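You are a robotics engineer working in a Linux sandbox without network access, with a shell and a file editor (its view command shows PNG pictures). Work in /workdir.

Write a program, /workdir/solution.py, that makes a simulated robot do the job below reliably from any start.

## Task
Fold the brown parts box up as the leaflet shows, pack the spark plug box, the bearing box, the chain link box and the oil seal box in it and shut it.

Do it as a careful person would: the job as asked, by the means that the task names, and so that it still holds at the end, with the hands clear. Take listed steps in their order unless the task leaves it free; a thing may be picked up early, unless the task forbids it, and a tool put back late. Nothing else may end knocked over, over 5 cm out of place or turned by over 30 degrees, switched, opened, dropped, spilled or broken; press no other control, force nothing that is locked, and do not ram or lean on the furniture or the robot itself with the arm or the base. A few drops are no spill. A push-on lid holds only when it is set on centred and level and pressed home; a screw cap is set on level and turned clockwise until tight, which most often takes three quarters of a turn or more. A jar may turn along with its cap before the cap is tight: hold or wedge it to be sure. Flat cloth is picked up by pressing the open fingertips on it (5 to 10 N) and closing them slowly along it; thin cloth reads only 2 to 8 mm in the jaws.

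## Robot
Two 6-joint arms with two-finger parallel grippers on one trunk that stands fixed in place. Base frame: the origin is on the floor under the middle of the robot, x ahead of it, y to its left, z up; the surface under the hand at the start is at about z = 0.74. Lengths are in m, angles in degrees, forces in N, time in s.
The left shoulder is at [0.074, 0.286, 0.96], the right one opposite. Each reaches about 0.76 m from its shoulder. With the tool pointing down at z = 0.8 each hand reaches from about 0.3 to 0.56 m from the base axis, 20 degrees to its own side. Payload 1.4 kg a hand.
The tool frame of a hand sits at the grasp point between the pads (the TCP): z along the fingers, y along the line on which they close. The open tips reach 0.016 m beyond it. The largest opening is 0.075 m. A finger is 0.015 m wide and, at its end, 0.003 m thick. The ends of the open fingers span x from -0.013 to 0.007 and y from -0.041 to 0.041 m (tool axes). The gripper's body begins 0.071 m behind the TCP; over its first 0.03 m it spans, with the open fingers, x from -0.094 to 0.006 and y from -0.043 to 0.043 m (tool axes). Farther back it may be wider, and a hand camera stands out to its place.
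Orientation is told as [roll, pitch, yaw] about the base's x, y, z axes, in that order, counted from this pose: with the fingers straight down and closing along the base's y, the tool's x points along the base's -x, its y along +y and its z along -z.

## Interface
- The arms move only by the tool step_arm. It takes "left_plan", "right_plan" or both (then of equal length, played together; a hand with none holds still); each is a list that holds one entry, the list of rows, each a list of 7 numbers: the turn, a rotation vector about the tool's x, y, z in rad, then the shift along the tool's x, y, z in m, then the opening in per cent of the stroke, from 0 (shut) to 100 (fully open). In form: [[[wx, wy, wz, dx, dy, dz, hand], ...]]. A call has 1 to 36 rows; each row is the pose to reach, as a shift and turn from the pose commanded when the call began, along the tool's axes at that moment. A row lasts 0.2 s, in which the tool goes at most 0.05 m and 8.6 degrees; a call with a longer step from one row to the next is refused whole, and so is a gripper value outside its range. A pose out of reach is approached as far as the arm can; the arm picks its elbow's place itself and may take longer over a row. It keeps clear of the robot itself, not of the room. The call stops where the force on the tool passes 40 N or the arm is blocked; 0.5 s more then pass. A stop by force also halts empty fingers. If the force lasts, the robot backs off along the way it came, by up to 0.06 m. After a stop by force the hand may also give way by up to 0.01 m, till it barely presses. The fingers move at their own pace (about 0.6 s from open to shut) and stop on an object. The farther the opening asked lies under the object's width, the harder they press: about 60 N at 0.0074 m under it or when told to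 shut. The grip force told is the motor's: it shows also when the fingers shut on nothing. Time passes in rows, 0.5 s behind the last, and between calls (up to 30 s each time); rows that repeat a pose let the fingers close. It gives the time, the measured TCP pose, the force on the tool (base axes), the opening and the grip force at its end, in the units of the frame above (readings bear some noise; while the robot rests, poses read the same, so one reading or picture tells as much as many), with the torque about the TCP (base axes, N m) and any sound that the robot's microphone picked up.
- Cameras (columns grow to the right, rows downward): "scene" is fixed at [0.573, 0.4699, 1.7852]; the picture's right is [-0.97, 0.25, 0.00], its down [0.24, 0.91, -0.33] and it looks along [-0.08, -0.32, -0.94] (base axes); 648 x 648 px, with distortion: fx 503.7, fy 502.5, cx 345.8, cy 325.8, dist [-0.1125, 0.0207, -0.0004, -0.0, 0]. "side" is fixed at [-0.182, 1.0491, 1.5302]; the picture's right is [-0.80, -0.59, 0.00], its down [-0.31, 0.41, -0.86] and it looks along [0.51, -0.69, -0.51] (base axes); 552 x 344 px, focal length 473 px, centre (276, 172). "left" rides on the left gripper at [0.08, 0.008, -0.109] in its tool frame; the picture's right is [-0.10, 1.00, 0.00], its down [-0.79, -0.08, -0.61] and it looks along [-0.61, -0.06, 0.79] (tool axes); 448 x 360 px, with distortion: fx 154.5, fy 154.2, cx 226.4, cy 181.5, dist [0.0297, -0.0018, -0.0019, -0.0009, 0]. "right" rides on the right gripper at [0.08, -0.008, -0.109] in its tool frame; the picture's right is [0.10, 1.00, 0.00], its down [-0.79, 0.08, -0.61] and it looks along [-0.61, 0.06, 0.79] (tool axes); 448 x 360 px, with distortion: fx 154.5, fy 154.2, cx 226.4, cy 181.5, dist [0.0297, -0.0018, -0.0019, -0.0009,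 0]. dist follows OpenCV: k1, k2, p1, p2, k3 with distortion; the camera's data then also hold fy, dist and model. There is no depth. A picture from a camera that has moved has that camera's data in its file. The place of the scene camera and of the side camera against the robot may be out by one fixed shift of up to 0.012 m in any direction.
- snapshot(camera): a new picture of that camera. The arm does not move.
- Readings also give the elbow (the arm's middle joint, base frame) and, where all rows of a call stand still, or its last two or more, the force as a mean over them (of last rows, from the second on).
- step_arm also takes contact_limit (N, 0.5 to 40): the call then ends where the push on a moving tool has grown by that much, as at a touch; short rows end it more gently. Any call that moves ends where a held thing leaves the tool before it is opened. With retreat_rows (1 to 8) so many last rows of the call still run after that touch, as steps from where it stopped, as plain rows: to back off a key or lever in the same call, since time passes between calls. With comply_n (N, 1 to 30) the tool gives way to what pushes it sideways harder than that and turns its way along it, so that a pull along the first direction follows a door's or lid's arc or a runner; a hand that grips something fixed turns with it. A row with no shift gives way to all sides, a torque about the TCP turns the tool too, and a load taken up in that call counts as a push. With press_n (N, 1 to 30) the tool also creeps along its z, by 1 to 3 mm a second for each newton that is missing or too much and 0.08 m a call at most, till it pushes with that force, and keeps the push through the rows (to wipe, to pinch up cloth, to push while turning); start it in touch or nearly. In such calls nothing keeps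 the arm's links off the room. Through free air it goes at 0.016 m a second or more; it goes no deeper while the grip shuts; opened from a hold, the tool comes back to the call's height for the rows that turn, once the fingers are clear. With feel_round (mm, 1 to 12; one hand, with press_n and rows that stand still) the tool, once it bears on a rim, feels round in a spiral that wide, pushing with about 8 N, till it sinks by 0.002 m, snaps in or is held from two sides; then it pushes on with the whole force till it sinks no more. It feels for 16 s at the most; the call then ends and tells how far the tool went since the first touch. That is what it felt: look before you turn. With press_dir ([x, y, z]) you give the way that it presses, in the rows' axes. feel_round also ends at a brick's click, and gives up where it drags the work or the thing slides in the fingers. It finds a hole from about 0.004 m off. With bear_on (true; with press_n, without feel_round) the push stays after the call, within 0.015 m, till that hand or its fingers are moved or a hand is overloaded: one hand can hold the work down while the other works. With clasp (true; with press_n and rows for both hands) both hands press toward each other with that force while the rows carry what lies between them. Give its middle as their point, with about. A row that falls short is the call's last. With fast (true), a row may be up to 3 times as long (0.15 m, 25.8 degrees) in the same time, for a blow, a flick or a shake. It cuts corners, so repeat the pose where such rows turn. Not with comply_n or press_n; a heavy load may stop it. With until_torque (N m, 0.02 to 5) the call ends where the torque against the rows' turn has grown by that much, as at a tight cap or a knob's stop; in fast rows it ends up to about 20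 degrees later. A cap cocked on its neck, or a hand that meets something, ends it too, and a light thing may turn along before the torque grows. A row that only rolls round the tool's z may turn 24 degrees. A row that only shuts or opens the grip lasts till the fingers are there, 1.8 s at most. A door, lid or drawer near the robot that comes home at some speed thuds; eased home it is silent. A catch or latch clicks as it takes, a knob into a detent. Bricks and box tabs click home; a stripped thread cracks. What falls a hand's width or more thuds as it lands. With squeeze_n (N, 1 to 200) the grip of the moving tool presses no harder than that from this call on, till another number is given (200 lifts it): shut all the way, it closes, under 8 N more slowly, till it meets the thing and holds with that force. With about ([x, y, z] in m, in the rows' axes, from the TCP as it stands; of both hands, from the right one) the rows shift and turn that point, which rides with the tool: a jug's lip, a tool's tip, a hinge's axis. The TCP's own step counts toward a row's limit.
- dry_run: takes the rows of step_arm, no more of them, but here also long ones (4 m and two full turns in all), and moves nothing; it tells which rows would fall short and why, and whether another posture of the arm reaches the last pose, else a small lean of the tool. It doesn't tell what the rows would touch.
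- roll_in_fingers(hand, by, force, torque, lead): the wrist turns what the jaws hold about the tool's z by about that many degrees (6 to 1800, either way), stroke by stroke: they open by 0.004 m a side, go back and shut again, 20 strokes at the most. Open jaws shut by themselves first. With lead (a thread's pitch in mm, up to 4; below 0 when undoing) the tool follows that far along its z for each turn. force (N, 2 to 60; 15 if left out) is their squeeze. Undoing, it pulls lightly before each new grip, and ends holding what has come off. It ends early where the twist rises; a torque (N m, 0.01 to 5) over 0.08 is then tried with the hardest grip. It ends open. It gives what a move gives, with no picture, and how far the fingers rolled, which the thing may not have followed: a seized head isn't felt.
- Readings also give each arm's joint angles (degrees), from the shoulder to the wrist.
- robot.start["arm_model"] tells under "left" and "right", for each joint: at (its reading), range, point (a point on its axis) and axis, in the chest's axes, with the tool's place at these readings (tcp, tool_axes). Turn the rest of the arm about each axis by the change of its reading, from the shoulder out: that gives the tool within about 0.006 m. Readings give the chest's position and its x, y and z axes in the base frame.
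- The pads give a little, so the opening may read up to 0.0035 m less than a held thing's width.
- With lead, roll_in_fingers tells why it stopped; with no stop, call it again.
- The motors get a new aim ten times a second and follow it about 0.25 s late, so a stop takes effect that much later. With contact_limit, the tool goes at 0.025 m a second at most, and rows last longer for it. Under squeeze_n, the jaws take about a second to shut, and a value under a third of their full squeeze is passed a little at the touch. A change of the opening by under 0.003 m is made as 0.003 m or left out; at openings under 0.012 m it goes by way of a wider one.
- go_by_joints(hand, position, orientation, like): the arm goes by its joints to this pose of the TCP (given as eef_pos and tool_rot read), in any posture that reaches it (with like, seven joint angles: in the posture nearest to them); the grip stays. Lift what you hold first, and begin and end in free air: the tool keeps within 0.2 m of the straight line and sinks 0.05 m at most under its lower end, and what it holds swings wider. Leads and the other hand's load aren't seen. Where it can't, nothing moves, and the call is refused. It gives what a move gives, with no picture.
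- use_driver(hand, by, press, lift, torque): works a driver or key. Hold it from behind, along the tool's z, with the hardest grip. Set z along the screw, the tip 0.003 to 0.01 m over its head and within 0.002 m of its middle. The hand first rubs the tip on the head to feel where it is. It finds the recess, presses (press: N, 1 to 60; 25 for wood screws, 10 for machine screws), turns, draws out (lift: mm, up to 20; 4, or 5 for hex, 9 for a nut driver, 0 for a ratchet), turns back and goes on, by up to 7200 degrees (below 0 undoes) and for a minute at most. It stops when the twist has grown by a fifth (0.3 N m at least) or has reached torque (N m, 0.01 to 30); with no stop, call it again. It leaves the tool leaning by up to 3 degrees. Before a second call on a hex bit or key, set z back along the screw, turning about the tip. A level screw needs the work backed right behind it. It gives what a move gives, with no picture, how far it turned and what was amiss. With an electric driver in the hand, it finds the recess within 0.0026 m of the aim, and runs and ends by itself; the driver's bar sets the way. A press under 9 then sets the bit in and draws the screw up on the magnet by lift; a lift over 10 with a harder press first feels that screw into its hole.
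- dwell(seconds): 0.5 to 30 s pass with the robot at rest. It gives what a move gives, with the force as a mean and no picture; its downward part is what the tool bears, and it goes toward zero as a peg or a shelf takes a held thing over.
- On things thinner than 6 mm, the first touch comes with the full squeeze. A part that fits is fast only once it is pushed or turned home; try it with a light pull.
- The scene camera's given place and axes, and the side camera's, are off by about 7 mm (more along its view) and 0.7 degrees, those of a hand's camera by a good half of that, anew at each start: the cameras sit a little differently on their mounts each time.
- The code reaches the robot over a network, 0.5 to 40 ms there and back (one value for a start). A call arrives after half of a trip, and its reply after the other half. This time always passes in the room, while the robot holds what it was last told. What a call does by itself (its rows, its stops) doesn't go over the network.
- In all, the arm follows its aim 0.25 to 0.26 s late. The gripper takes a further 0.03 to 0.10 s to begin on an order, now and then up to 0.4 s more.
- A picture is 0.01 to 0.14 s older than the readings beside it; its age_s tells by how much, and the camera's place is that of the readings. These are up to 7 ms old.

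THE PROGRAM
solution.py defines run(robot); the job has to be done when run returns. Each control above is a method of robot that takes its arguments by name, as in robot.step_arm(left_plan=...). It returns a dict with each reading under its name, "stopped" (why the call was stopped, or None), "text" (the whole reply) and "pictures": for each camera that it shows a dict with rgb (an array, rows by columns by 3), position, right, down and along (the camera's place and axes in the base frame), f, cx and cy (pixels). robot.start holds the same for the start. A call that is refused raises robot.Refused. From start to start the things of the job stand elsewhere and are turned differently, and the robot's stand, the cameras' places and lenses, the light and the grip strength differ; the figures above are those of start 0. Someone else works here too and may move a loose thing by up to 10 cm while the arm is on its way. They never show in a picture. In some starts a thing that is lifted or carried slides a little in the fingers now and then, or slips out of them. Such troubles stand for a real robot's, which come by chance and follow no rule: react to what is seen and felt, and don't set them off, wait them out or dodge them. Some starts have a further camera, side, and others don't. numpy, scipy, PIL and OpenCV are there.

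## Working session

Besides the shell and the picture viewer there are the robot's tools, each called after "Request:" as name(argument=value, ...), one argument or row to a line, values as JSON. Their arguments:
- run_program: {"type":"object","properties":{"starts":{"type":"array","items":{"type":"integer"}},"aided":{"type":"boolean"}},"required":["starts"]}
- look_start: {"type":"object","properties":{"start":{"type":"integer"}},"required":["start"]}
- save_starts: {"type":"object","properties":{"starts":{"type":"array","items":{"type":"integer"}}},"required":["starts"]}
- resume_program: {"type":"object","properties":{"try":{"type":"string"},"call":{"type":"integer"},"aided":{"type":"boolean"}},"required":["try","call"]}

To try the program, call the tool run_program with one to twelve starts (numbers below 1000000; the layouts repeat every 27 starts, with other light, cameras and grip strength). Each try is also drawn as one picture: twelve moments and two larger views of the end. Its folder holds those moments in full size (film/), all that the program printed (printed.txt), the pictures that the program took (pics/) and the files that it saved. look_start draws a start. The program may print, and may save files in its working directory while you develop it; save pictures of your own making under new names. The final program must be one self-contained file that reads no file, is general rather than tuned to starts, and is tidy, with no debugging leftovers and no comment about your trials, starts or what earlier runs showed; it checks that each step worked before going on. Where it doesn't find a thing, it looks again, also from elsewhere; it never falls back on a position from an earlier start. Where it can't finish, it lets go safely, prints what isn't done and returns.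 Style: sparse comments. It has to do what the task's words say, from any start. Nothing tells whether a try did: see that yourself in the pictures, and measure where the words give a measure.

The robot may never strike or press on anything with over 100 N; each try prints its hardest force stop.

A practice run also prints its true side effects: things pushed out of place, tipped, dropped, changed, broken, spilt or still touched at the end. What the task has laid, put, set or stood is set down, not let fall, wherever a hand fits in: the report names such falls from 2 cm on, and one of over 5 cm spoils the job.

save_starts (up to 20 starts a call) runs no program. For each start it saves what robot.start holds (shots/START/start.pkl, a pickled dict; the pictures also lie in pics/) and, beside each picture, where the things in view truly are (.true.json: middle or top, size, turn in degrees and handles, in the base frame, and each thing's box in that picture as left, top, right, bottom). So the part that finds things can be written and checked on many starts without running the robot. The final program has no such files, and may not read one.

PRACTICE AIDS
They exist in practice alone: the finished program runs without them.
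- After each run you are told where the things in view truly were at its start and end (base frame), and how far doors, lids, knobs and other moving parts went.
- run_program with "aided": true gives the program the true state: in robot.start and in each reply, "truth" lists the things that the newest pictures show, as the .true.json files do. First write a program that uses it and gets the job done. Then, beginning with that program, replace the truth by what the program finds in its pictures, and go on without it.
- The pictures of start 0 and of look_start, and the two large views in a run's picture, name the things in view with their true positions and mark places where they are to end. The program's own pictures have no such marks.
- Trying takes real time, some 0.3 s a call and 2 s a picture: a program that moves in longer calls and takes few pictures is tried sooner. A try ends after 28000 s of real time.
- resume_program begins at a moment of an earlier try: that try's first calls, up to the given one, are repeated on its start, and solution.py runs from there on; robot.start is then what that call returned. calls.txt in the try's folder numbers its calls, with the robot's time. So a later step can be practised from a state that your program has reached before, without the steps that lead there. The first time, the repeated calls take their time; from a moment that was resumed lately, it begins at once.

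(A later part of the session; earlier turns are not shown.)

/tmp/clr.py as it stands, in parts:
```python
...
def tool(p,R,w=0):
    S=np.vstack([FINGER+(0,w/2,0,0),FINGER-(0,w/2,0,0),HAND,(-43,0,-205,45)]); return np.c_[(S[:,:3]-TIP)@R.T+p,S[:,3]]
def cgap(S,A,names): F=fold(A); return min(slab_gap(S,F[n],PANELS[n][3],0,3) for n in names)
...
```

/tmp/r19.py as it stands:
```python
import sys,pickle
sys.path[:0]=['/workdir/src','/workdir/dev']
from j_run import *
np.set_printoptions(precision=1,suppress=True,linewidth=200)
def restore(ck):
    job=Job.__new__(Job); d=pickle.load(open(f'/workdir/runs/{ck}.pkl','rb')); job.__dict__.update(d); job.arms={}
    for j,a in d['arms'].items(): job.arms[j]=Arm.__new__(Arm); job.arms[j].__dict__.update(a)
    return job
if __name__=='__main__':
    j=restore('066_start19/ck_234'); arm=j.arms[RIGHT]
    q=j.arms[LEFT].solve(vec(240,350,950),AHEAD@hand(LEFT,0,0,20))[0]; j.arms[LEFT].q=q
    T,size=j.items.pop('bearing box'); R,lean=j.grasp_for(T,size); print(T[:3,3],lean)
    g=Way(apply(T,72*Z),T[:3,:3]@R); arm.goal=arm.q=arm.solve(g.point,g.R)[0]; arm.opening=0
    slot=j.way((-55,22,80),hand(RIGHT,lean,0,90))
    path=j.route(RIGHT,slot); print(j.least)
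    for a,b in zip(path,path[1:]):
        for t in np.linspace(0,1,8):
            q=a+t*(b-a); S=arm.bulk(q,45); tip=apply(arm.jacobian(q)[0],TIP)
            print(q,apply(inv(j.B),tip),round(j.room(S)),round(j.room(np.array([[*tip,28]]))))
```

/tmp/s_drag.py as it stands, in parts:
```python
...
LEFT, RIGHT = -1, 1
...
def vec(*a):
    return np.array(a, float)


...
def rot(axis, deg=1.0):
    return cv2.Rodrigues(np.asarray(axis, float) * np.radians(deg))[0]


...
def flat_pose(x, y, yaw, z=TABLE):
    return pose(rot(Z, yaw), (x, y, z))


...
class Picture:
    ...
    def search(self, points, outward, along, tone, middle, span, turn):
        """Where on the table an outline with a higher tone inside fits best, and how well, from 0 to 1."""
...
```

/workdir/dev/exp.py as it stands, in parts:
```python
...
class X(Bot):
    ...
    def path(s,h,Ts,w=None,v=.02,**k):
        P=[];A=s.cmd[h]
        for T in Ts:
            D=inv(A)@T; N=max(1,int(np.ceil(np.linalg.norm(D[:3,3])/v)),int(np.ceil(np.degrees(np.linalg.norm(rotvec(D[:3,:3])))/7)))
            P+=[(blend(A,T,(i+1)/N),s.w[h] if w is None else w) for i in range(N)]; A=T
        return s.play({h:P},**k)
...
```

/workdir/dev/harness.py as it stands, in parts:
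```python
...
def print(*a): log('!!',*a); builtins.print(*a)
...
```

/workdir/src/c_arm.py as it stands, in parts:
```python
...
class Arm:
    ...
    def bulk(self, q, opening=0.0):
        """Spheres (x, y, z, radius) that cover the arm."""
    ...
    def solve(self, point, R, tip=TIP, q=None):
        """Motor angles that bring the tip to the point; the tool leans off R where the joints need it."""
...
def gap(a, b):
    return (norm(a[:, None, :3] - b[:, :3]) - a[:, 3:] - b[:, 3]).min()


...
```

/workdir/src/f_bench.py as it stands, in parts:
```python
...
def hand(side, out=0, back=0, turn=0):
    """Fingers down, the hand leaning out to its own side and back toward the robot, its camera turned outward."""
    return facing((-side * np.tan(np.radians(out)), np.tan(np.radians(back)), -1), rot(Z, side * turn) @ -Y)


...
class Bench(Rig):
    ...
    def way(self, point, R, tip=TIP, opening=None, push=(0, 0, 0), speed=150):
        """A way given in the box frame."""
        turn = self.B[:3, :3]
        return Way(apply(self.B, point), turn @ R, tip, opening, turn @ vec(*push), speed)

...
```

View /tmp/m.png

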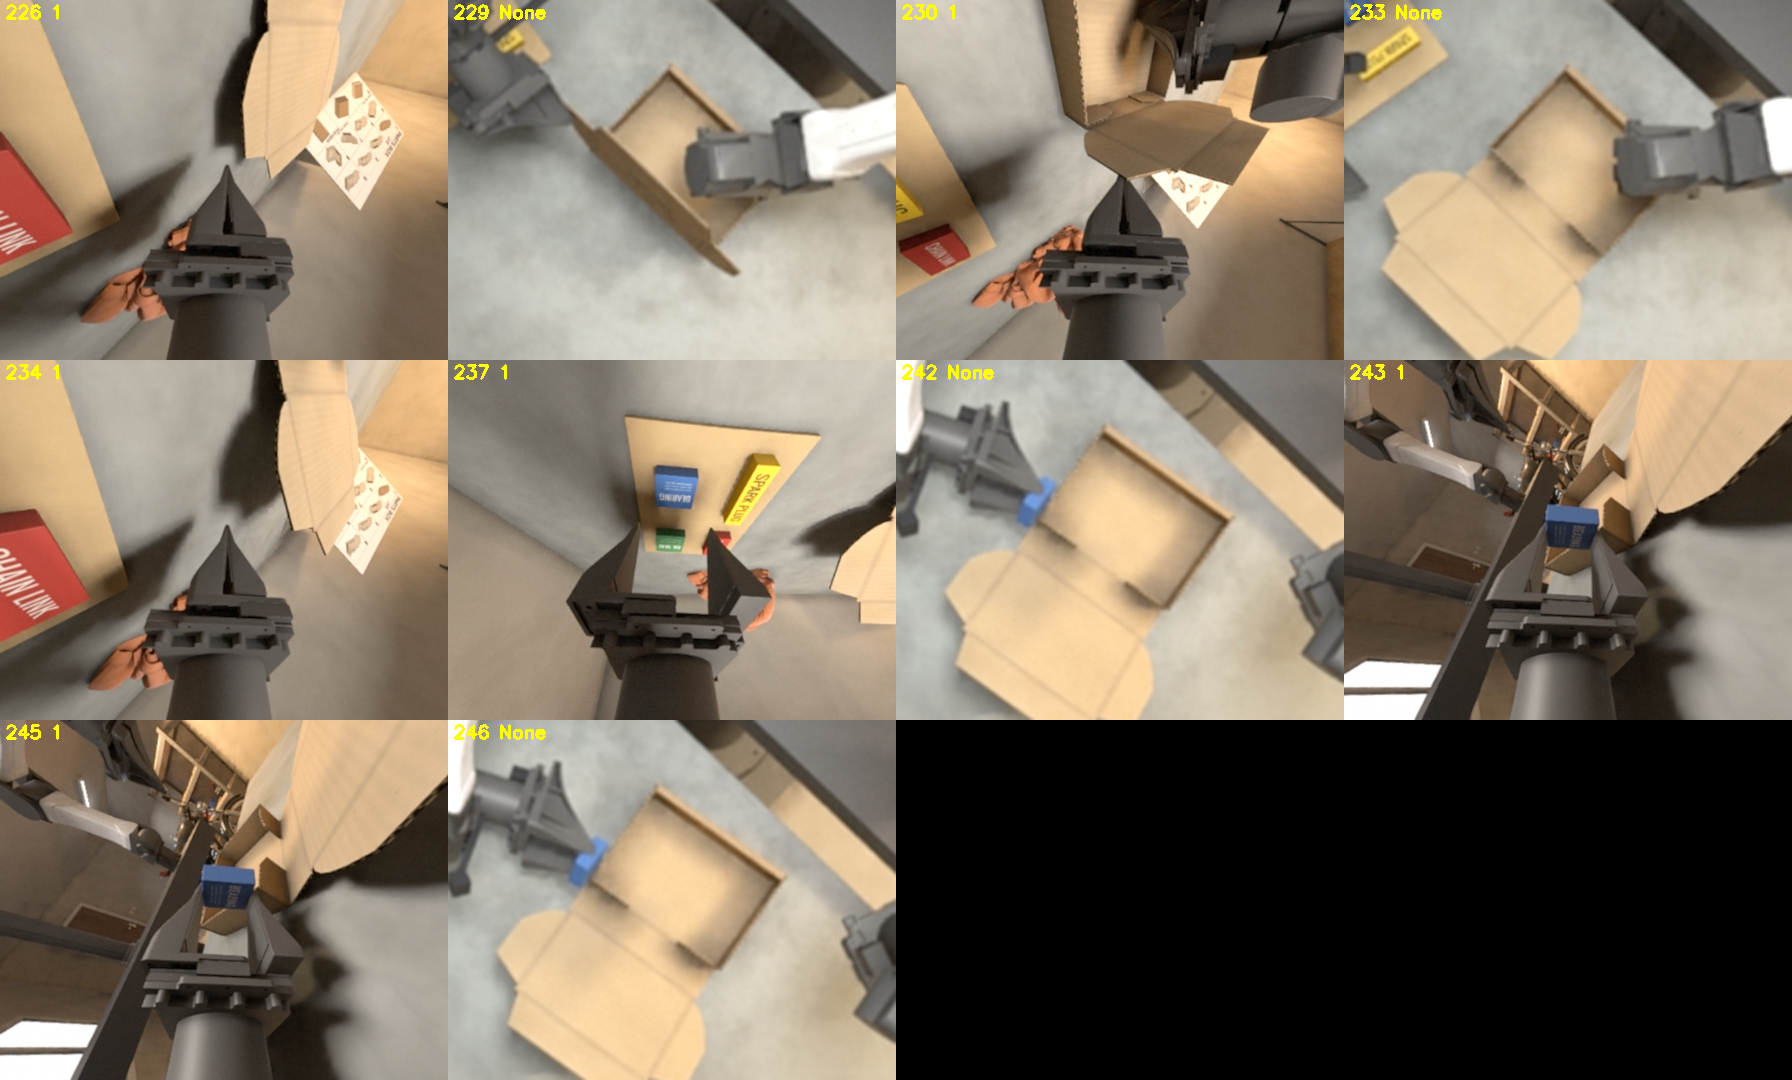

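```bash
cd /workdir; grep -n -i -B2 -A14 "def .*\(seat\|press\)" dev/prim.py | head -60; tail -12 runs/066_start12/log.txt | cut -c1-220; tail -8 runs/066_start23/log.txt | cut -c1-220; cat /tmp/clr.py | head -60
```

```text
188-    if k=='flap': x,y=s*60,286; Rb=lambda a: hand(I(a,[30,90],[55,45]),I(a,[0,60],[22,12]),s)
189-    else: x,y=s*124,205; Rb=lambda a: hand(I(a,[30,120],[42,25]),20,s)
190:    def press(a,gap=0,N=0,v=80):
191-        T=fold({'back':a})['lid']; return W(apply(T,(xa,ya,3+gap)),Ra,w=0,push=-N*Z,v=v)
192-    def at(a,f=3,gap=0):
193-        p,n=touch({k:a},k,x,y,Rb(a)); p=p-n*gap; p[2]=max(p[2],3); return W(p,Rb(a),w=0,push=f*n,v=70)
194-    p=vec(x,y,5)
195-    b.hop(s,W((s*175,y-25,70),Rb(0))); b.hop(-s,press(a0,70))
196-    b.move({s:[W((s*175,y-25,70),Rb(0),w=0),W((s*150,y,20),Rb(0)),W(p,Rb(0),v=80)],-s:[press(a0,70),press(a0,30),press(a0,10)]})
197-    b.go(-s,*[press(a) for a in np.linspace(a0,0,5)],press(0,N=18)); b.rep('flat',-s,TIP,cam+('scene',)); b.B=B
198-    b.go(s,*[at(a) for a in (*range(40,over,10),over)],*([at(over,12)]*2 if over>150 else [])); b.rep('over',s,TIP,cam); b.B=B
199-    w=[at(a,0) for a in range(over-15,int(.55*over-25),-15)]; p=apply(inv(B),w[-1].point)
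200-    b.move({s:w+[W(p+(s*70,0,50),Rb(60))]}); b.go(-s,*[press(a) for a in np.linspace(0,a0+5,5)],press(a0,70)); b.rep('off',s,TIP,cam+('scene',))
201-
202-ITEMS={'bearing box':((46,46,18),(-55,22,90)),'spark plug box':((23,88,22),(-35,-32,90)),'chain link box':((36,60,18),(8,41,90)),'oil seal box':((50,54,17),(50,-19,90))}
203-def rect(a,b): return [(-a/2,-b/2),(a/2,-b/2),(a/2,b/2),(-a/2,b/2)]
204-def items(b):
--
232-    W=b.W; cam=(b.arms[s].name,); b.see('scene',*cam); a0=b.angles['back']; B=b.B; I=np.interp; k='flap'
233-    Ra=hand(28,22,-s); x,y=s*58,294; Rb=lambda a: hand(I(a,[30,90],[55,45]),I(a,[0,60],[22,12]),s)
234:    def press(a,gap=0,N=0,v=80): return W(apply(fold({'back':a})['lid'],(s*10,165,3+gap)),Ra,w=0,push=-N*Z,v=v)
235-    def at(a,f=3):
236-        p,n=touch({k:a},k,x,y,Rb(a)); p[2]=max(p[2],3); return W(p,Rb(a),w=0,push=f*n,v=70),n
237-    b.hop(s,W((s*120,y,20),Rb(0),w=0)); b.hop(-s,press(a0,40))
238-    b.move({s:[W((x,y,4),Rb(0),v=80)],-s:[press(a0,10)]})
239-    b.go(-s,*[press(a) for a in np.linspace(a0,0,5)],press(0,N=18)); b.rep('flat',-s,TIP,cam+('scene',))
240-    follow(b,{s:at},[(40,50,60),(70,80,90),(100,110),(over,),(over,)],5,14); b.rep('over',s,TIP,cam)
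241-    w=[at(a,0)[0] for a in range(over-15,int(.55*over-25),-15)]; p=apply(inv(B),w[-1].point)
242-    b.move({s:w+[W(p+(s*70,0,50),Rb(60))]}); b.go(-s,press(0),press(0,70)); b.rep('off',s,TIP,cam+('scene',))
243-def clap(b):
244-    W=b.W; S=(LEFT,RIGHT); cams=('left','right'); b.see('scene',*cams); a0=b.angles['back']; I=np.interp; y=200
245-    def at(s,a,f=0,back=None,out=0,up=0):
246-        back=I(a,[0,30],[a0,0]) if back is None else back; R=hand(I(a,[0,90,150],[30,28,22]),22,s); k=('wing',s); A={'back':back,k:a}
247-        if a<70:
248-            p=apply(fold(A)[k],(s*135,y,0))+(0,0,-I(a,[0,70],[6,9])); n=-s*X
--
261-    if k=='flap': x,y,ya=s*58,294,165; Rb=lambda a: hand(I(a,[30,90],[55,45]),I(a,[0,60],[22,12]),s); st=[(40,50,60),(70,80,90),(100,110),(over,)]
262-    else: x,y,ya=s*124,205,175; Rb=lambda a: hand(I(a,[30,120],[42,25]),20,s); st=[(40,50,60),(70,85,100),(115,130,145),(160,170,over)]
263:    def press(a,gap=0,N=0,v=80): return W(apply(fold({'back':a})['lid'],(0,ya,3+gap)),Ra,w=0,push=-N*Z,v=v)
264-    def at(a,f=3):
265-        p,n=touch({k:a},k,x,y,Rb(a)); p[2]=max(p[2],3); return W(p,Rb(a),w=0,push=f*n,v=70),n
266-    b.hop(s,W((s*max(abs(x)+35,110),y,20),Rb(0),w=0)); b.hop(-s,press(a0,40))
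267-    b.move({s:[W((x,y,4),Rb(0),v=80)],-s:[press(a0,10)]})
268-    b.go(-s,*[press(a) for a in np.linspace(a0,0,5)],press(0,N=18)); b.rep('flat',-s,TIP,cam+('scene',))
269-    follow(b,{s:at},st,5,14)
270-    if over>170: b.go(s,*[at(over,14)[0]]*2)
271-    b.rep('over',s,TIP,cam)
272-    w=[at(a,0)[0] for a in range(over-15,int(.55*over-25),-15)]; p=apply(inv(B),w[-1].point)
273-    b.move({s:w+[W(p+(s*40,0,30),Rb(60))]}); b.go(-s,press(0),press(0,70)); b.expect({k:.59*over-9.5},back=3); b.rep('off',s,TIP,cam+('scene',))
274-def hoist(b,s,top=60):
275-    W=b.W; cam=(b.arms[s].name,); A=dict(b.angles); a0=A['back']; R=hand(52,15,s)
276-    def at(a,gap=0,f=0,dx=0):
277-        p,n=touch({**A,'back':a},'flap',s*58,280,R); return W(p-n*gap+(s*dx,0,0),R,w=0,push=f*n,v=90)
 129 fold_ear box(453,89,-96) err(-2,-4,0.0) Ls=86/82 Lfe=90/88 Lbe=-38 Rs=87/87 Rfe=-39/-38 Rbe=-39/-38 m 48 48 [ 0 -2 -1]
129 t=213 cpu=30 FOLD THE RIGHT FRONT EAR
 133 stay box(453,89,-96) err(-1,-4,-0.1) Ls=86/82 Lfe=90/88 Lbe=-39/-38 Rs=87/87 Rfe=-39/-38 Rbe=-39 m 59 74 [1 3 3]
 140 fold_ear box(453,86,-96) err(1,-4,0.1) Ls=86/82 Lfe=89/88 Lbe=-39/-38 Rs=86/82 Rfe=89/88 Rbe=-39 m 33 59 [ 2  2 -1]
140 t=236 cpu=32 LOCK THE FRONT WALL
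 144 stay box(454,88,-96) err(-1,-3,-0.1) Ls=85/82 Lfe=89/88 Lbe=-39 Rs=84/82 Rfe=89/88 Rbe=-39/-38 m 66 51 [-1  3  0]
 152 tip_over box(464,97,-97) err(-2,-4,0.3) front=22/22 Ls=85/82 Lfe=89/87 Lbe=-39 Rs=86/87 Rfe=87/87 Rbe=-39/-38 m 74 65 [0 2 0]
 156 stay box(465,95,-96) err(-1,-4,0.7) front=23/22 Ls=85/82 Lfe=89/87 Lbe=-39/-37 Rs=87/87 Rfe=87/87 Rbe=-39 m 48 60 [-1  4  0]
   gap 16 call 161
   # 161 ['right hand out of reach, approached as far as the arm can: row 2 (row 2: the arm would meet the other arm; short by 0.005 m and 0.0 degrees)'] [array([ 1.,  2., 28.]), array([-10.,  -5.,   4.])]
!! lock the front wall: the arm stopped: out of reach
 164 <failed> Rbe=-38 Lbe=-37 top=74 inner=13 Ls=86 Rfe=94 Lfe=98 l[-39.  17.  -2.]F[-3.  1. 28.] r[ 54. -58.  54.]F[ 6. -9.  4.]
 134 stay box(474,70,-95) err(5,10,-1.1) front=24/23 Ls=86/83 Lfe=89/88 Lbe=-40/-39 Rs=87/88 Rfe=87/85 Rbe=-41 m 76 56 [0 1 1]
   gap 17 call 139
   gap 18 call 140
   gap 17 call 146
   # 146 ['heard: click, click'] [array([ 0.,  3., 32.]), array([-15.,  -8.,  10.])]
 150 roll_front box(477,65,-94) err(5,10,-0.9) front=91/90 inner=2/90 Ls=86/90 Lfe=88/90 Lbe=-40/-39 Rs=89/90 Rfe=87/90 Rbe=-41/-39 m 45 78 [ 1  1 -1]
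!! lock the front wall: the front wall's tabs aren't home
 153 <failed> inner=99 Lbe=-39 Rbe=-39 top=80 l[-69.  12.  80.]F[ 1.  4. -2.] r[ 51. -72.  94.]F[-3.  3. -2.]
import sys; sys.path[:0]=['/workdir/src']
from i_shut import *
np.set_printoptions(precision=0,suppress=True,linewidth=200)
def tool(p,R,w=0):
    S=np.vstack([FINGER+(0,w/2,0,0),FINGER-(0,w/2,0,0),HAND,(-43,0,-205,45)]); return np.c_[(S[:,:3]-TIP)@R.T+p,S[:,3]]
def cgap(S,A,names): F=fold(A); return min(slab_gap(S,F[n],PANELS[n][3],0,3) for n in names)
if __name__=='__main__':
  roll=[{'front':a,'top':t,'inner':i} for a,t,i in [(30,0,0),(45,5,5),(55,10,10),(68,10,10),(80,10,10),(90,10,10),(90,25,15),(90,45,15),(90,70,17),(90,90,17),(90,90,40)]]
  Rr=hand(RIGHT,16,3,90)
  for p,post in [((-36,20),(22,10,0)),((-36,20),(22,5,45)),((-36,25),(22,5,60)),((-30,25),(22,3,75)),((-30,25),(22,3,90)),((-20,25),(25,0,75)),((-10,25),(28,0,75))]:
    S=tool(vec(*p,3),hand(LEFT,*post))
    print(p,post,vec(*[cgap(S,A,['front','top','inner']) for A in roll]),'side',round(cgap(S,{('side',LEFT):90},[('side',LEFT)])),'hands',
          vec(*[gap(S,tool(vec(55,y,z),rot(X,k)@Rr,w)) for y,z,w,k in[(-60,60,60,0),(-50,40,57,0),(-56,22,46,0),(-68,10,10,0),(-68,10,10,-16)]]))
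```

```bash
cd /workdir && cat /tmp/t7.py; grep -n "top" dev/*.py | grep -i -v "stop" | head -20; ls dev
```

```text
import sys; sys.path.insert(0,'/tmp')
from t2 import *
from f_bench import *
import itertools
rng=np.random.default_rng(0)
class Fake(Bench):
    def __init__(s): pass
    def picture(s,side=None): return s.P[side]
runs=[(a.split(':')[0],int(a.split(':')[1])) for a in sys.argv[1:]]
for run,st in runs:
    tags={int(l.split()[0]):l.split()[2] for l in open(f'/workdir/runs/{run}_start{st}/log.txt') if l[0].isdigit()}
    G=[]; prev=None
    for e,p,own in load(run,st):
        if G and e['n']==G[-1][-1][0]['n']+1: G[-1].append((e,p,own))
        else: G.append([(e,p,own)])
    for g in G:
        e=g[-1][0]; P={own.side if own else None:p for _,p,own in g}; A={**dict.fromkeys(HINGES,0.),**e['angles']}
        if None not in P or e['B'][2,2]<cos(2): continue
        ch=[k for k in HINGES if prev and abs(A[k]-prev[k])>6]; prev0=prev; prev=A
        b=Fake(); b.P=P; b.angles={k:a+rng.normal()*1.5*(abs(a)>2) for k,a in A.items()}; big=rng.random()<.3
        d=rng.normal(size=3)*((30,30,8) if big else (3,3,1)); b.B=flat_pose(e['B'][0,3]+d[0],e['B'][1,3]+d[1],yaw_of(e['B'])+d[2]); t=time.time()
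        try: b.look(*[k for k in P if k],expect={k:(A[k]+rng.normal()*6 if rng.random()<.6 else prev0[k]) for k in ch}); ok=''
        except Failed as x: ok='FAIL'
        D=inv(e['B'])@b.B
        print(run,e['n'],tags.get(e['n'],tags.get(e['n']+1)),'big'*big,ok,D[:2,3],round(yaw_of(D),1),{short(k):(round(A[k]),round(b.angles[k]-A[k])) for k in HINGES if k in ch or abs(b.angles[k]-A[k])>4},
          [(apply(p.T@inv(p.believed),p.pivot)-p.pivot) for k,p in P.items() if k],round(time.time()-t,1))
dev/base.py:8:np.set_printoptions(precision=4, suppress=True, linewidth=200)
dev/cal3.py:3:np.set_printoptions(precision=1)
dev/exp.py:5:SH={'inner wall':'in','wall top':'top','front wall':'fw','right front ear':'rfe','left front ear':'lfe','right side':'rs','left side':'ls','back wall':'bw','right back ear':'rbe','left back ear':'lbe','lid':'lid','lid flap':'flap','left lid wing':'lw','right lid wing':'rw'}
dev/harness.py:2:np.set_printoptions(precision=1,suppress=True,linewidth=200)
dev/harness.py:3:NAMES={'inner wall':'inner','wall top':'top','front wall':'front','back wall':'back','lid':'lid','lid flap':'flap'}
dev/harness.py:19:            if t['name'] in ITEMS: s.titems[t['name']]=flat_pose(*1000*vec(*t['centre'][:2]),t['yaw'],1000*t['foot_top_z'][0])
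dev/harness.py:39:            if k=='inner' and t is not None: t=(t+s.true.get('top',t))/2
dev/harness.py:100:        job=Dev.__new__(Dev); d=pickle.load(open(f'/workdir/runs/{ck[0]}.pkl','rb')); d['angles'].pop('top',0); job.__dict__.update(d); job.robot=robot; job.pics=[]; job.arms={}
dev/lab.py:4:np.set_printoptions(precision=1,suppress=True,linewidth=200)
dev/lab.py:5:NAMES={'inner wall':'inner','wall top':'top','front wall':'front','back wall':'back','lid':'lid','lid flap':'flap'}
dev/lab.py:86:        log(o,f'box{s.B[:3,3].round()} {yaw_of(s.B):.1f} t{np.degrees(np.arccos(min(1,s.B[2,2]))):.0f}',' '.join(f"{short(k)}={v:.{int(k in('top','inner','front'))}f}{'' if k in seen else '?'}" for k,v in s.angles.items() if abs(v)>1.5))
dev/prim.py:18:def lift(b,s,H,u,L,R,w,F,fmax,top):
dev/prim.py:23:    for a in range(0,top+1,5):
dev/prim.py:74:        p,n=touch({**A,'front':a,'top':(t:=np.interp(phi,[0,40,90,120,180],[0,26,72,85,90])),'inner':phi-t},'inner',x,-129.4-r,R,tip(w),w); return W(p,R,tip(w),w,push=f*n,v=v)
dev/prim.py:75:    phi=A.get('top',0)+A.get('inner',0)
dev/prim.py:207:        if t['name'] in ITEMS: c=1000*vec(*t['centre']); b.items[t['name']]=flat_pose(c[0],c[1],t['yaw'],1000*t['foot_top_z'][0])
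dev/prim.py:274:def hoist(b,s,top=60):
dev/prim.py:278:    b.hop(s,at(a0,12,0,45)); b.go(s,at(a0,8),at(a0,0),*[at(a,0,1.5) for a in np.linspace(a0+5,top,7)]); b.rep('hoisted',s,TIP,cam+('scene',))
dev/prim.py:279:    r=.59*top-16; b.go(s,*[at(a) for a in np.linspace(top-10,r,4)],at(r,12),at(r,12,0,45)); b.expect(back=r); b.rep('off',s,TIP,cam+('scene',))
dev/prim.py:321:    Rp=hand(28,15,-s,90); top=lambda z,f=0: W((-s*15,-45,54.5+z),Rp,push=-f*Z,v=60)
__pycache__
base.py
bot0.py
build.py
cal0.pkl
cal0.py
cal1.py
cal2.py
cal3.py
exp.py
fing.py
flatfit.py
handview.py
harness.py
l2
lab.py
lay.py
layouts.pkl
ll
mont.py
offs.pkl
prim.py
show.py
sub.py
tmpl.py
view.py
vis.py
```

```bash
cd /workdir && sed -n 60,112p dev/prim.py | cut -c1-260; grep -h -i "top=[789]" runs/0[345]*/log.txt | grep -i "press\|seat\|home\|pinch" | cut -c1-200 | tail -20
```

```text
    P={s:apply(inv(B),B[:3,3]+rot(Z,-wrap(yaw_of(goal)-yaw_of(B))/2)@vec(0,-s*122,3)) for s in(-1,1)}
    at=lambda s,t,z=0: apply(blend(B,goal,t),P[s])+z*Z
    b.move({s:[Way(at(s,0,60),R[s],opening=0),Way(at(s,0,8),R[s]),Way(at(s,0),R[s],speed=40),Way(at(s,0),R[s],push=-N*Z)] for s in(-1,1)})
    n=int(max(norm(at(s,1)-at(s,0)) for s in(-1,1))/10)+1
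    b.move({s:[Way(at(s,t),R[s],push=-N*Z+mu*N*unit(at(s,t)-at(s,t-.01))) for t in np.linspace(0,1,n+1)[1:]]+[Way(at(s,1),R[s],push=-N*Z),Way(at(s,1),R[s]),Way(at(s,1,70),R[s])] for s in(-1,1)})
    b.rep('dragged')
def front_up(b,s):
    W=b.W; x=s*55; R=hand(14,5,s,90)
    b.go(s,W((s*90,-150,100),hand(5,0,s,45)),W((x,-185,90),R))
    lift(b,s,(x,-71.6),(0,-1),112.4,R,30,24,1.8,45); b.expect(front=30)
def roll(b,s,x=55):
    W=b.W; x=s*x; cam=(b.arms[s].name,); R=hand(16,3,s,90); g=np.sign(R[1,1]); tip=lambda w: TIP+(0,g*(w/2+.7),0)
    A=dict(b.angles); a0=A['front']; assert a0>5
    def at(a,phi,w=60,f=2,r=38,v=60):
        p,n=touch({**A,'front':a,'top':(t:=np.interp(phi,[0,40,90,120,180],[0,26,72,85,90])),'inner':phi-t},'inner',x,-129.4-r,R,tip(w),w); return W(p,R,tip(w),w,push=f*n,v=v)
    phi=A.get('top',0)+A.get('inner',0)
    def edge(a,out=0,up=0,f=3):
        Ra=hand(16,np.interp(a,[40,90],[16,3]),s,90); E=on_card({**A,'front':a},'inner',x,-184)
        d=np.interp(a,[15,90],[12,18]); return W(E+Ra[:,2]*d+(0,-out-1.5-.12*d,up),Ra,TIP,0,push=(0,f*(out==0),f*cos(a)*(out==0)),v=70)
    b.go(s,edge(a0,12,40),edge(a0,12),*[edge(a) for a in np.linspace(a0,90,9)]); b.rep('up',s,TIP,cam+('scene',))
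    b.go(s,*[at(88,k,f=3,w=min(60,10+k)) for k in (30,45,60)]); b.rep('60',s,tip(60),cam)
    b.go(s,*[at(88,k,f=4) for k in (75,88)]); b.rep('88',s,tip(60),cam)
    def arc(phi,r=44,f=4,pull=3,v=50):
        d=Y*sin(phi)+Z*cos(phi); n=Y*cos(phi)-Z*sin(phi); P=vec(x,-65,53)+r*d-1.5*n; w=float(np.clip(P[1]+79,12,60))
        return W(P,R,tip(w),w,push=f*n+pull*d,v=v)
    b.go(s,arc(90),arc(105)); b.rep('105',s,tip(b.arms[s].width),cam)
    b.go(s,arc(120),arc(135)); b.rep('135',s,tip(b.arms[s].width),cam)
    b.go(s,arc(150),arc(160)); b.rep('160',s,tip(b.arms[s].width),cam)
    b.go(s,arc(170),arc(180)); b.rep('180',s,tip(b.arms[s].width),cam); b.ck('180')
    rock(b,s,x)
def rock(b,s,x):
    W=b.W; cam=(b.arms[s].name,); R=hand(16,2,s,90)
    for a in (0,6,-6,-12,-18,0):
        b.go(s,*[W((x,-68.5,10),rot(X,a)@R,TIP,0)]*(3 if a else 4),squeeze_n=200); b.rep(f'rock{a}',s,TIP,cam)
    b.go(s,W((x,-68,10),R,TIP,30),squeeze_n=200); b.rep('open',s,TIP,cam)
    b.go(s,W((x,-68,100),R,TIP,30)); b.rep('up',s,TIP,cam+('scene',))
def which(robot): return {0.434:0,0.424:19,0.458:23}[robot.start['truth'][0]['centre'][0]]
def tilt(b,s,e,deg=50,back=-3,y=0,N=30):
    W=b.W; cam=(b.arms[s].name,); k=('side',s); a=b.angles[k]; O=vec(0,0,0)
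    def at(a,M=np.eye(4),r=30,**kw):
        T=M@turn_about(*hinge(k),a-90); R=facing((0,np.tan(np.radians(back)),-1),-Y)
        return W(apply(T,(s*96.5,y,1.5+r)),T[:3,:3]@R,O,**kw)
    b.go(s,at(a,r=100,w=36),at(a,r=60),at(a,v=80))
    b.go(s,*[at(90,w=0)]*5,squeeze_n=N); b.rep('grip',s,O,cam)
    M=lambda t: turn_about(-e*X,vec(0,e*71.6,0),t)
    B=b.B
    b.go(s,*[at(90,M(t),push=-3*Z) for t in np.linspace(0,deg,8)[1:]]); b.rep('tilted',s,O,cam+('scene',)); b.B=B
    b.go(s,*[at(90,M(t),push=-1*Z) for t in np.linspace(deg,0,8)[1:]],at(90,w=30),at(90,r=100),squeeze_n=200); b.rep('down',s,O,cam+('scene',))
def shift(b,s,goal,y=0,N=30):
    W=b.W; cam=(b.arms[s].name,); k=('side',s); O=vec(0,0,0); R=hand(0,8,s); B=b.B
    at=lambda r=30,**kw: W((s*96.5,y,1.5+r),R,O,**kw)
    b.go(s,at(100,w=36),at(60),at(v=80)); b.go(s,*[at(w=0)]*5,squeeze_n=N)
    ways=[]
108 t=167.5 pinch40 goal[ 55.  -67.5   9. ] tip[ 54.3 -65.3   8.9] F[-1. -0. 15.] w14.4 box[476.  51. 740.] -90.0 t0 inner=97.8 top=74.0 front=89.1 Rfe=90 Rs=90 Lfe=90 Ls=90 Rbe=-34 Lbe=-31
110 t=168.7 pinch28 goal[ 55.  -67.5   9. ] tip[ 54.6 -65.6   8.8] F[-2. -1. 15.] w14.4 box[476.  51. 740.] -90.0 t0 inner=98.6 top=73.5 front=89.2 Rfe=90 Rs=90 Lfe=90 Ls=90 Rbe=-34 Lbe=-31
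112 t=169.9 pinch20 goal[ 55.  -67.5   9. ] tip[ 54.4 -65.9   8.8] F[ 2. -6. 14.] w14.4 box[476.  51. 740.] -90.0 t0 inner=99.0 top=73.3 front=89.2 Rfe=90 Rs=90 Lfe=90 Ls=90 Rbe=-34 Lbe=-31
114 t=171.0 pinch12 goal[ 55.  -67.5   9. ] tip[ 54.4 -65.9   8.8] F[ 0.  1. 16.] w14.4 box[476.  51. 740.] -90.0 t0 inner=99.3 top=73.1 front=89.2 Rfe=90 Rs=90 Lfe=90 Ls=90 Rbe=-34 Lbe=-31
116 t=172.2 pinch6 goal[ 55.  -67.5   9. ] tip[ 54.  -65.8   8.5] F[ 2. -4. 14.] w14.4 box[476.  51. 740.] -90.0 t0 inner=99.4 top=73.0 front=89.2 Rfe=90 Rs=90 Lfe=90 Ls=90 Rbe=-34 Lbe=-31
95 t=153.5 pinch goal[ 54.8 -69.1  10. ] tip[ 53.4 -67.8  11.6] F[ 1. -2.  4.] w8.8 box[476.  51. 740.] -89.8 t0 inner=109.3 top=70.8 front=89.9 Rfe=90? Rs=90 Lfe=90 Ls=90 Rbe=-34 Lbe=-31
101 t=159.9 pinch40 goal[ 54.8 -68.3   9.2] tip[ 52.7 -69.   10.6] F[-1.  3. 11.] w8.8 box[476.  50. 745.] -89.8 t4 inner=104.5 top=75.8 front=89.8 Rfe=90? Rs=90 Lfe=90? Ls=90 Rbe=-34 Lbe=-31
103 t=161.0 pinch28 goal[ 55.  -68.3   8.6] tip[ 53.1 -68.6  10. ] F[-2.  4. 12.] w8.8 box[476.  50. 747.] -89.8 t6 inner=100.2 top=80.3 front=89.6 Rfe=90? Rs=90 Lfe=90? Ls=90 Rbe=-34 Lbe=-31
105 t=162.2 pinch20 goal[ 54.8 -67.9   9.1] tip[ 53.5 -68.5   9.7] F[-2.  4. 11.] w8.8 box[475.  50. 750.] -90.0 t8 inner=97.0 top=83.5 front=89.6 Rfe=90? Rs=90 Lfe=90? Ls=90 Rbe=-34 Lbe=-31
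107 t=163.4 pinch12 goal[ 54.8 -68.4   9. ] tip[ 53.1 -68.5   9.1] F[-2.  5.  8.] w9.2 box[475.  50. 752.] -89.8 t10 inner=89.9 top=90.7 front=89.5 Rfe=90? Rs=90 Lfe=90? Ls=90 Rbe=-34 Lbe=-31
109 t=164.6 pinch6 goal[ 55.  -68.5   8.9] tip[ 52.5 -67.9   8.9] F[1. 1. 8.] w9.6 box[475.  50. 754.] -89.8 t11 inner=85.5 top=95.0 front=89.5 Rfe=90? Rs=90 Lfe=90? Ls=90 Rbe=-34 Lbe=-31
202 t=288.0 pinch(0, 27) goal[ 95.1 138.6 124.3] tip[101.4 135.7 123.4] F[ 9. -9.  0.] w32.0 box[350.  51. 741.] -102.3 t1 inner=99.1? top=80.0? front=89.5? Rfe=90? Rs=90 Lfe=90? Ls=90 back=29 Rbe=88 
205 t=289.8 pinch(-22, 20) goal[ 54.2 135.3 130.4] tip[ 66.5 130.7 126.8] F[ 10. -10.  -2.] w26.4 box[338.  37. 752.] -102.7 t9 inner=99.1? top=80.0 front=89.5? Rfe=90? Rs=90 Lfe=90? Ls=90 back=27 Rbe
208 t=291.7 pinch(-26, -6) goal[ 56.  104.7 130.4] tip[ 58.5 116.8 128.3] F[ 6. -3. -1.] w7.6 box[373.  44. 770.] -112.3 t25 inner=99.1? top=80.0 front=89.5? Rfe=90? Rs=90 Lfe=90? Ls=90 back=27 Rbe=88
197 t=284.1 pinch(0, 27) goal[ 92.9 107.6 132. ] tip[ 99.9 107.1 130.3] F[ 6. -9.  0.] w33.2 box[373.  23. 740.] -90.0 t0 inner=99.1 top=80.0 front=89.5 Rfe=90? Rs=90? Lfe=90 Ls=90 back=40? Rbe=89 Lbe
199 t=285.3 pinch(-22, 20) goal[ 76.4 106.3 131.8] tip[ 89.  106.1 128.3] F[ 9. -8. -0.] w25.6 box[376.  25. 740.] -88.0 t0 inner=99.1 top=80.0 front=89.6 Rfe=90? Rs=90? Lfe=90 Ls=90 back=40? Rbe=89 L
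201 t=286.8 pinch(-26, -6) goal[ 75.6 116.5 130.9] tip[ 87.4 118.1 126.3] F[2. 6. 4.] w3.6 box[380.  28. 740.] -85.0 t0 inner=99.1 top=80.0 front=89.5 Rfe=90? Rs=90? Lfe=90 Ls=90 back=40? Rbe=89 Lbe=9
222 t=319.6 pinch(0, 27) goal[-92.7 116.8 129.4] tip[-98.6 115.6 126.7] F[-5. -8. -1.] w33.2 box[380.  29. 740.] -85.3 t0 inner=99.1 top=80.0 front=89.5 Rfe=90? Rs=90 Lfe=90? Ls=90? back=35 Rbe=89 Lbe
224 t=320.7 pinch(-22, 20) goal[-76.  116.1 128.9] tip[-87.7 114.9 126.3] F[-8. -9.  0.] w26.0 box[383.  27. 740.] -87.0 t0 inner=99.1 top=80.0 front=89.5 Rfe=90? Rs=90 Lfe=90? Ls=90? back=33 Rbe=89 L
226 t=322.3 pinch(-26, -6) goal[-73.6 127.5 127.1] tip[-86.2 128.1 124.2] F[ -6. -12.  -0.] w3.6 box[386.  25. 740.] -89.1 t0 inner=99.1 top=80.0 front=89.5 Rfe=90? Rs=90 Lfe=90? Ls=90? back=32 Rbe=89
```

View /workdir/start0/pics/000_side.png

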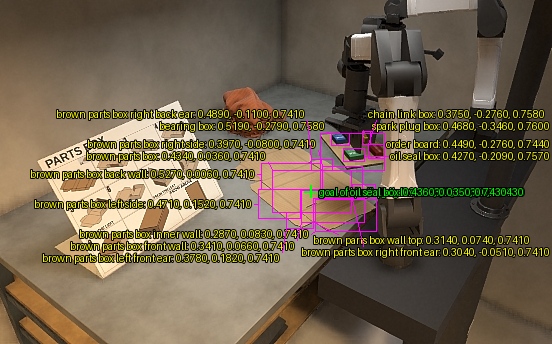

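```bash
cd /workdir && grep -l "top=\(8[6-9]\|9[0-1]\)" runs/0*/log.txt | tr '\n' ' '; for f in runs/04[0-9]_start0/log.txt runs/05[0-9]_start0/log.txt; do python - "$f" <<'E'
import sys,re
prev=None
for l in open(sys.argv[1]):
    m=re.search(r' top=([\d.]+) ',l); f=re.search(r'front=(8[7-9]|9)',l)
    if m and f:
        t=float(m[1])
        if prev and prev>70 and t-prev>3 and t>84: print(sys.argv[1][5:15],prev,l[:210].strip())
        prev=t
E
done | head -30; sed -n 312,335p dev/prim.py | cut -c1-250
```

```text
runs/038_start0/log.txt runs/039_start0/log.txt runs/042_start0/log.txt runs/046_start19/log.txt runs/055_start0/log.txt runs/059_start0/log.txt runs/061_start23/log.txt runs/064_start12/log.txt runs/064_start19/log.txt runs/064_start23/log.txt 042_start0 83.5 107 t=163.4 pinch12 goal[ 54.8 -68.4   9. ] tip[ 53.1 -68.5   9.1] F[-2.  5.  8.] w9.2 box[475.  50. 752.] -89.8 t10 inner=89.9 top=90.7 front=89.5 Rfe=90? Rs=90 Lfe=90? Ls=90 Rbe=-34 Lbe=-31
042_start0 90.7 109 t=164.6 pinch6 goal[ 55.  -68.5   8.9] tip[ 52.5 -67.9   8.9] F[1. 1. 8.] w9.6 box[475.  50. 754.] -89.8 t11 inner=85.5 top=95.0 front=89.5 Rfe=90? Rs=90 Lfe=90? Ls=90 Rbe=-34 Lbe=-31
055_start0 80.6 361 t=473.4 e0 goal[ 48.4 -11.3  54.9] tip[ 38.8 -13.9  69.4] F[10.  2. 35.] w0.0 box[390.  55. 740.] -90.6 t0 inner=87.6 top=91.6 front=89.4 Rfe=90 Rs=90 Lfe=90 Ls=92? back=86 Rbe=89 Lbe=89? Rw=93 lid=77 Lw=93
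056_start0 80.0 353 t=468.1 e16 goal[  0.7 -67.5  56.7] tip[ -0.7 -65.6  58.1] F[-4. -6. 10.] w0.0 box[405.  39. 740.] -93.0 t0 inner=94.6 top=84.5 front=90.2 Rfe=90 Rs=90 Lfe=90 Ls=92? back=86? Rbe=89? Lbe=89? Rw=93 lid=76 Lw
059_start0 80.0 354 t=470.2 e14 goal[  0.8 -61.2  62.2] tip[  1.9 -68.4  60.4] F[1. 1. 2.] w0.0 box[396.  40. 740.] -93.0 t0 inner=93.0 top=86.2 front=89.5 Rfe=90 Rs=90 Lfe=90 Ls=92? back=86 Rbe=89 Lbe=89? Rw=94 lid=76 Lw=93 f
    b.go(s,*[lid(29,k,150/k,80/k)[0] for k in (75,60,r)],lid(29,r,3.5,-1)[0]); b.rep('slid',s,TIP,cams)
    b.go(-s,W(h,Rh),W(h+(-s*45,-15,20),Rh)); b.rep('free',s,TIP,cams); e0=180-b.angles['back']-b.angles['lid']
    b.hop(-s,flap(e0,f0,0,20,33)[0]); b.go(-s,flap(e0,f0,0,2,33)[0])
    b.move({s:[lid(29,r,f,-g)[0] for f,g in ((3.5,1),(4.5,2),(6.5,3),(8,3.5))],-s:[flap(e0+k,a,2+k,0,33,k*.4)[0] for k,a in enumerate((75,87,98,106))]}); b.rep('flap in',-s,TIP,cams); b.ck('flapin')
    b.move({s:[lid(e,r,f,-3,v=20)[0] for e,f in ((24,11),(19,14))],-s:[flap(e,a,f,0,k)[0] for e,a,k,f in ((25,106,33,5),(20,105,33,5))]}); b.rep('e20',-s,TIP,cams)
    for f in (18,22):
        b.go(s,lid(12,r,f,-2,v=20)[0]); b.rep(f'press{f}',s,TIP,cams)
    if b.angles['back']+b.angles['lid']<164: raise Failed('not in')
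    p=b.here(-s); b.move({s:[lid(12,r,10)[0]]*2,-s:[W(p+(0,-22,5),Ra),W(p+(-s*10,-22,45),Ra)]}); b.rep('A off',s,TIP,cams)
    Rp=hand(28,15,-s,90); top=lambda z,f=0: W((-s*15,-45,54.5+z),Rp,push=-f*Z,v=60)
    b.move({-s:[top(35),top(20),top(8,5),top(0,12),top(0,15)],s:[lid(4,r,5)[0]]*5}); b.rep('e0',s,TIP,cams)
    b.move({-s:[top(0),top(15),top(70)],s:[lid(0,r,0)[0],lid(0,r,0,gap=15)[0],lid(0,r,0,gap=70)[0]]}); b.rep('off',s,TIP,cams); b.wait(20); b.rep('later',s,TIP,cams+('side',))
```

```bash
cd /workdir && grep -h "top=\(8[6-9]\|9[0-1]\)" runs/064_start*/log.txt runs/061_start23/log.txt | cut -c1-220 | head; grep -n -A8 "def seat_front" runs/064_start12/solution.py; grep -h -A6 "PRESS THE FRONT" runs/064_start*/log.txt | cut -c1-200; ls runs/066_start0; cat runs/066_start0/printed.txt
```

```text
 225 <(120, 135)> Lbe=-42 inner=4 Rbe=-43 front=6 Lfe=83 top=87 Rfe=72 l[-40.  16.  -2.]F[-3.  1. 28.] r[ 61. -97.  13.]F[ 0. -7.  7.]
 238 <6> Lbe=-42 Rbe=-43 Lfe=82 top=86 Rs=84 Rfe=29 l[-36.  32.   3.]F[-1.  2.  7.] r[ 65. -94.   5.]F[-2.  0.  2.]
 241 <-6> Lbe=-42 Rbe=-47 front=6 Lfe=82 top=86 Rs=78 Rfe=35 l[-37.  37.   4.]F[-1.  3.  9.] r[ 64. -84.  10.]F[  4. -15.   4.]
 225 <-6> inner=95 Lbe=-43 Rbe=-44 top=86 l[-27.  19.   5.]F[-0.  1. 11.] r[ 57. -69.  11.]F[ 4. -8. -1.]
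 311 <-16> back=6 inner=95 Lbe=-43 top=86 Rbe=-43 l[-30.  11.   7.]F[-3. -1. 33.] r[ 69. -67.  19.]F[  9. -14.  10.]
 187 inspect box(482,50,-94) err(5,9,-1.2) front=89/7 top=89/34 inner=101/73 flap=-4 Ls=80/80 Lfe=82/82 Lbe=-30/-28 Rs=82/82 Rfe=83/82 Rbe=-28 m 100
calls.txt
ck_0.pkl
ck_108.pkl
ck_119.pkl
ck_150.pkl
ck_155.pkl
ck_176.pkl
ck_187.pkl
ck_19.pkl
ck_211.pkl
ck_224.pkl
ck_236.pkl
ck_248.pkl
ck_260.pkl
ck_283.pkl
ck_306.pkl
ck_329.pkl
ck_65.pkl
ck_81.pkl
ck_97.pkl
film
film.png
log.txt
pics
pics.pkl
printed.txt
solution.py
```

```bash
cd /workdir && cat > /tmp/c2.py <<'E'
import sys; sys.path[:0]=['/tmp']
from r19 import *
from clr import tool,cgap
np.set_printoptions(precision=0,suppress=True,linewidth=200)
roll=[{'front':a,'top':t,'inner':i} for a,t,i in [(30,0,0),(55,10,10),(80,10,10),(90,10,10),(90,25,15),(90,45,15),(90,70,17),(90,90,17),(90,90,40)]]
J=[restore(c) for c in('066_start12/ck_140','066_start0/ck_119','066_start19/ck_142')]
for j,p in zip(J,[(465,95,-96),(464,35,-95),(469,6,-91)]): j.B=flat_pose(*p)
for xr,lr in((55,16),(60,16),(55,20)):
  Rr=hand(RIGHT,lr,3,90)
  for p,post in [((-36,20),(22,4,40)),((-42,20),(22,4,40)),((-42,20),(24,4,30)),((-42,25),(24,2,30)),((-36,20),(27,4,40)),((-46,20),(22,4,35))]:
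    S=tool(vec(*p,3),hand(LEFT,*post)); G=[];L=[]
    for j in J:
        w=j.way((*p,3),hand(LEFT,*post)); ql,m,e=j.arms[LEFT].solve(w.point,w.R); L.append(e); g=[]
        for y,z,wd,k in[(-60,60,60,0),(-50,40,57,0),(-56,22,46,0),(-68,10,10,0),(-68,10,10,-16)]:
            w=j.way((xr,y,z),rot(X,k)@Rr); qr,m,e=j.arms[RIGHT].solve(w.point,w.R); g.append(gap(j.arms[LEFT].bulk(ql),j.arms[RIGHT].bulk(qr,wd)))
        G.append(min(g))
    print(xr,lr,p,post,vec(*[cgap(S,A,['front','top','inner']) for A in roll]).min().round(),'side',round(cgap(S,{('side',LEFT):90},[('side',LEFT)])),round(cgap(S,{('side',LEFT):90,('front ear',LEFT):90},[('front ear',LEFT)])),'hands',vec(*G),'lean',vec(*L))
  print('right vs side',[round(cgap(tool(vec(xr,y,z),rot(X,k)@Rr,wd),{('side',RIGHT):90},[('side',RIGHT)])) for y,z,wd,k in[(-56,22,46,0),(-68,10,10,0),(-68,10,10,-16)]])
E
python /tmp/c2.py
```

```text
55 16 (-36, 20) (22, 4, 40) 19.0 side 23 37 hands [16. 17. 18.] lean [0. 0. 0.]
55 16 (-42, 20) (22, 4, 40) 19.0 side 18 37 hands [21. 23. 23.] lean [0. 0. 0.]
55 16 (-42, 20) (24, 4, 30) 19.0 side 14 38 hands [30. 30. 30.] lean [0. 0. 0.]
55 16 (-42, 25) (24, 2, 30) 26.0 side 14 41 hands [34. 34. 34.] lean [0. 0. 0.]
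55 16 (-36, 20) (27, 4, 40) 19.0 side 17 29 hands [26. 26. 26.] lean [0. 0. 0.]
55 16 (-46, 20) (22, 4, 35) 19.0 side 13 38 hands [28. 28. 28.] lean [0. 0. 0.]
right vs side [21, 16, 15]
60 16 (-36, 20) (22, 4, 40) 19.0 side 23 37 hands [20. 22. 22.] lean [0. 0. 0.]
60 16 (-42, 20) (22, 4, 40) 19.0 side 18 37 hands [25. 26. 26.] lean [0. 0. 0.]
60 16 (-42, 20) (24, 4, 30) 19.0 side 14 38 hands [35. 35. 35.] lean [0. 0. 0.]
60 16 (-42, 25) (24, 2, 30) 26.0 side 14 41 hands [39. 39. 39.] lean [0. 0. 0.]
60 16 (-36, 20) (27, 4, 40) 19.0 side 17 29 hands [30. 30. 29.] lean [0. 0. 0.]
60 16 (-46, 20) (22, 4, 35) 19.0 side 13 38 hands [32. 33. 33.] lean [0. 0. 0.]
right vs side [17, 11, 10]
55 20 (-36, 20) (22, 4, 40) 19.0 side 23 37 hands [24. 24. 24.] lean [0. 0. 0.]
55 20 (-42, 20) (22, 4, 40) 19.0 side 18 37 hands [29. 29. 29.] lean [0. 0. 0.]
55 20 (-42, 20) (24, 4, 30) 19.0 side 14 38 hands [38. 38. 38.] lean [0. 0. 0.]
55 20 (-42, 25) (24, 2, 30) 26.0 side 14 41 hands [42. 42. 42.] lean [0. 0. 0.]
55 20 (-36, 20) (27, 4, 40) 19.0 side 17 29 hands [33. 33. 33.] lean [0. 0. 0.]
55 20 (-46, 20) (22, 4, 35) 19.0 side 13 38 hands [36. 36. 36.] lean [0. 0. 0.]
right vs side [18, 12, 11]
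```

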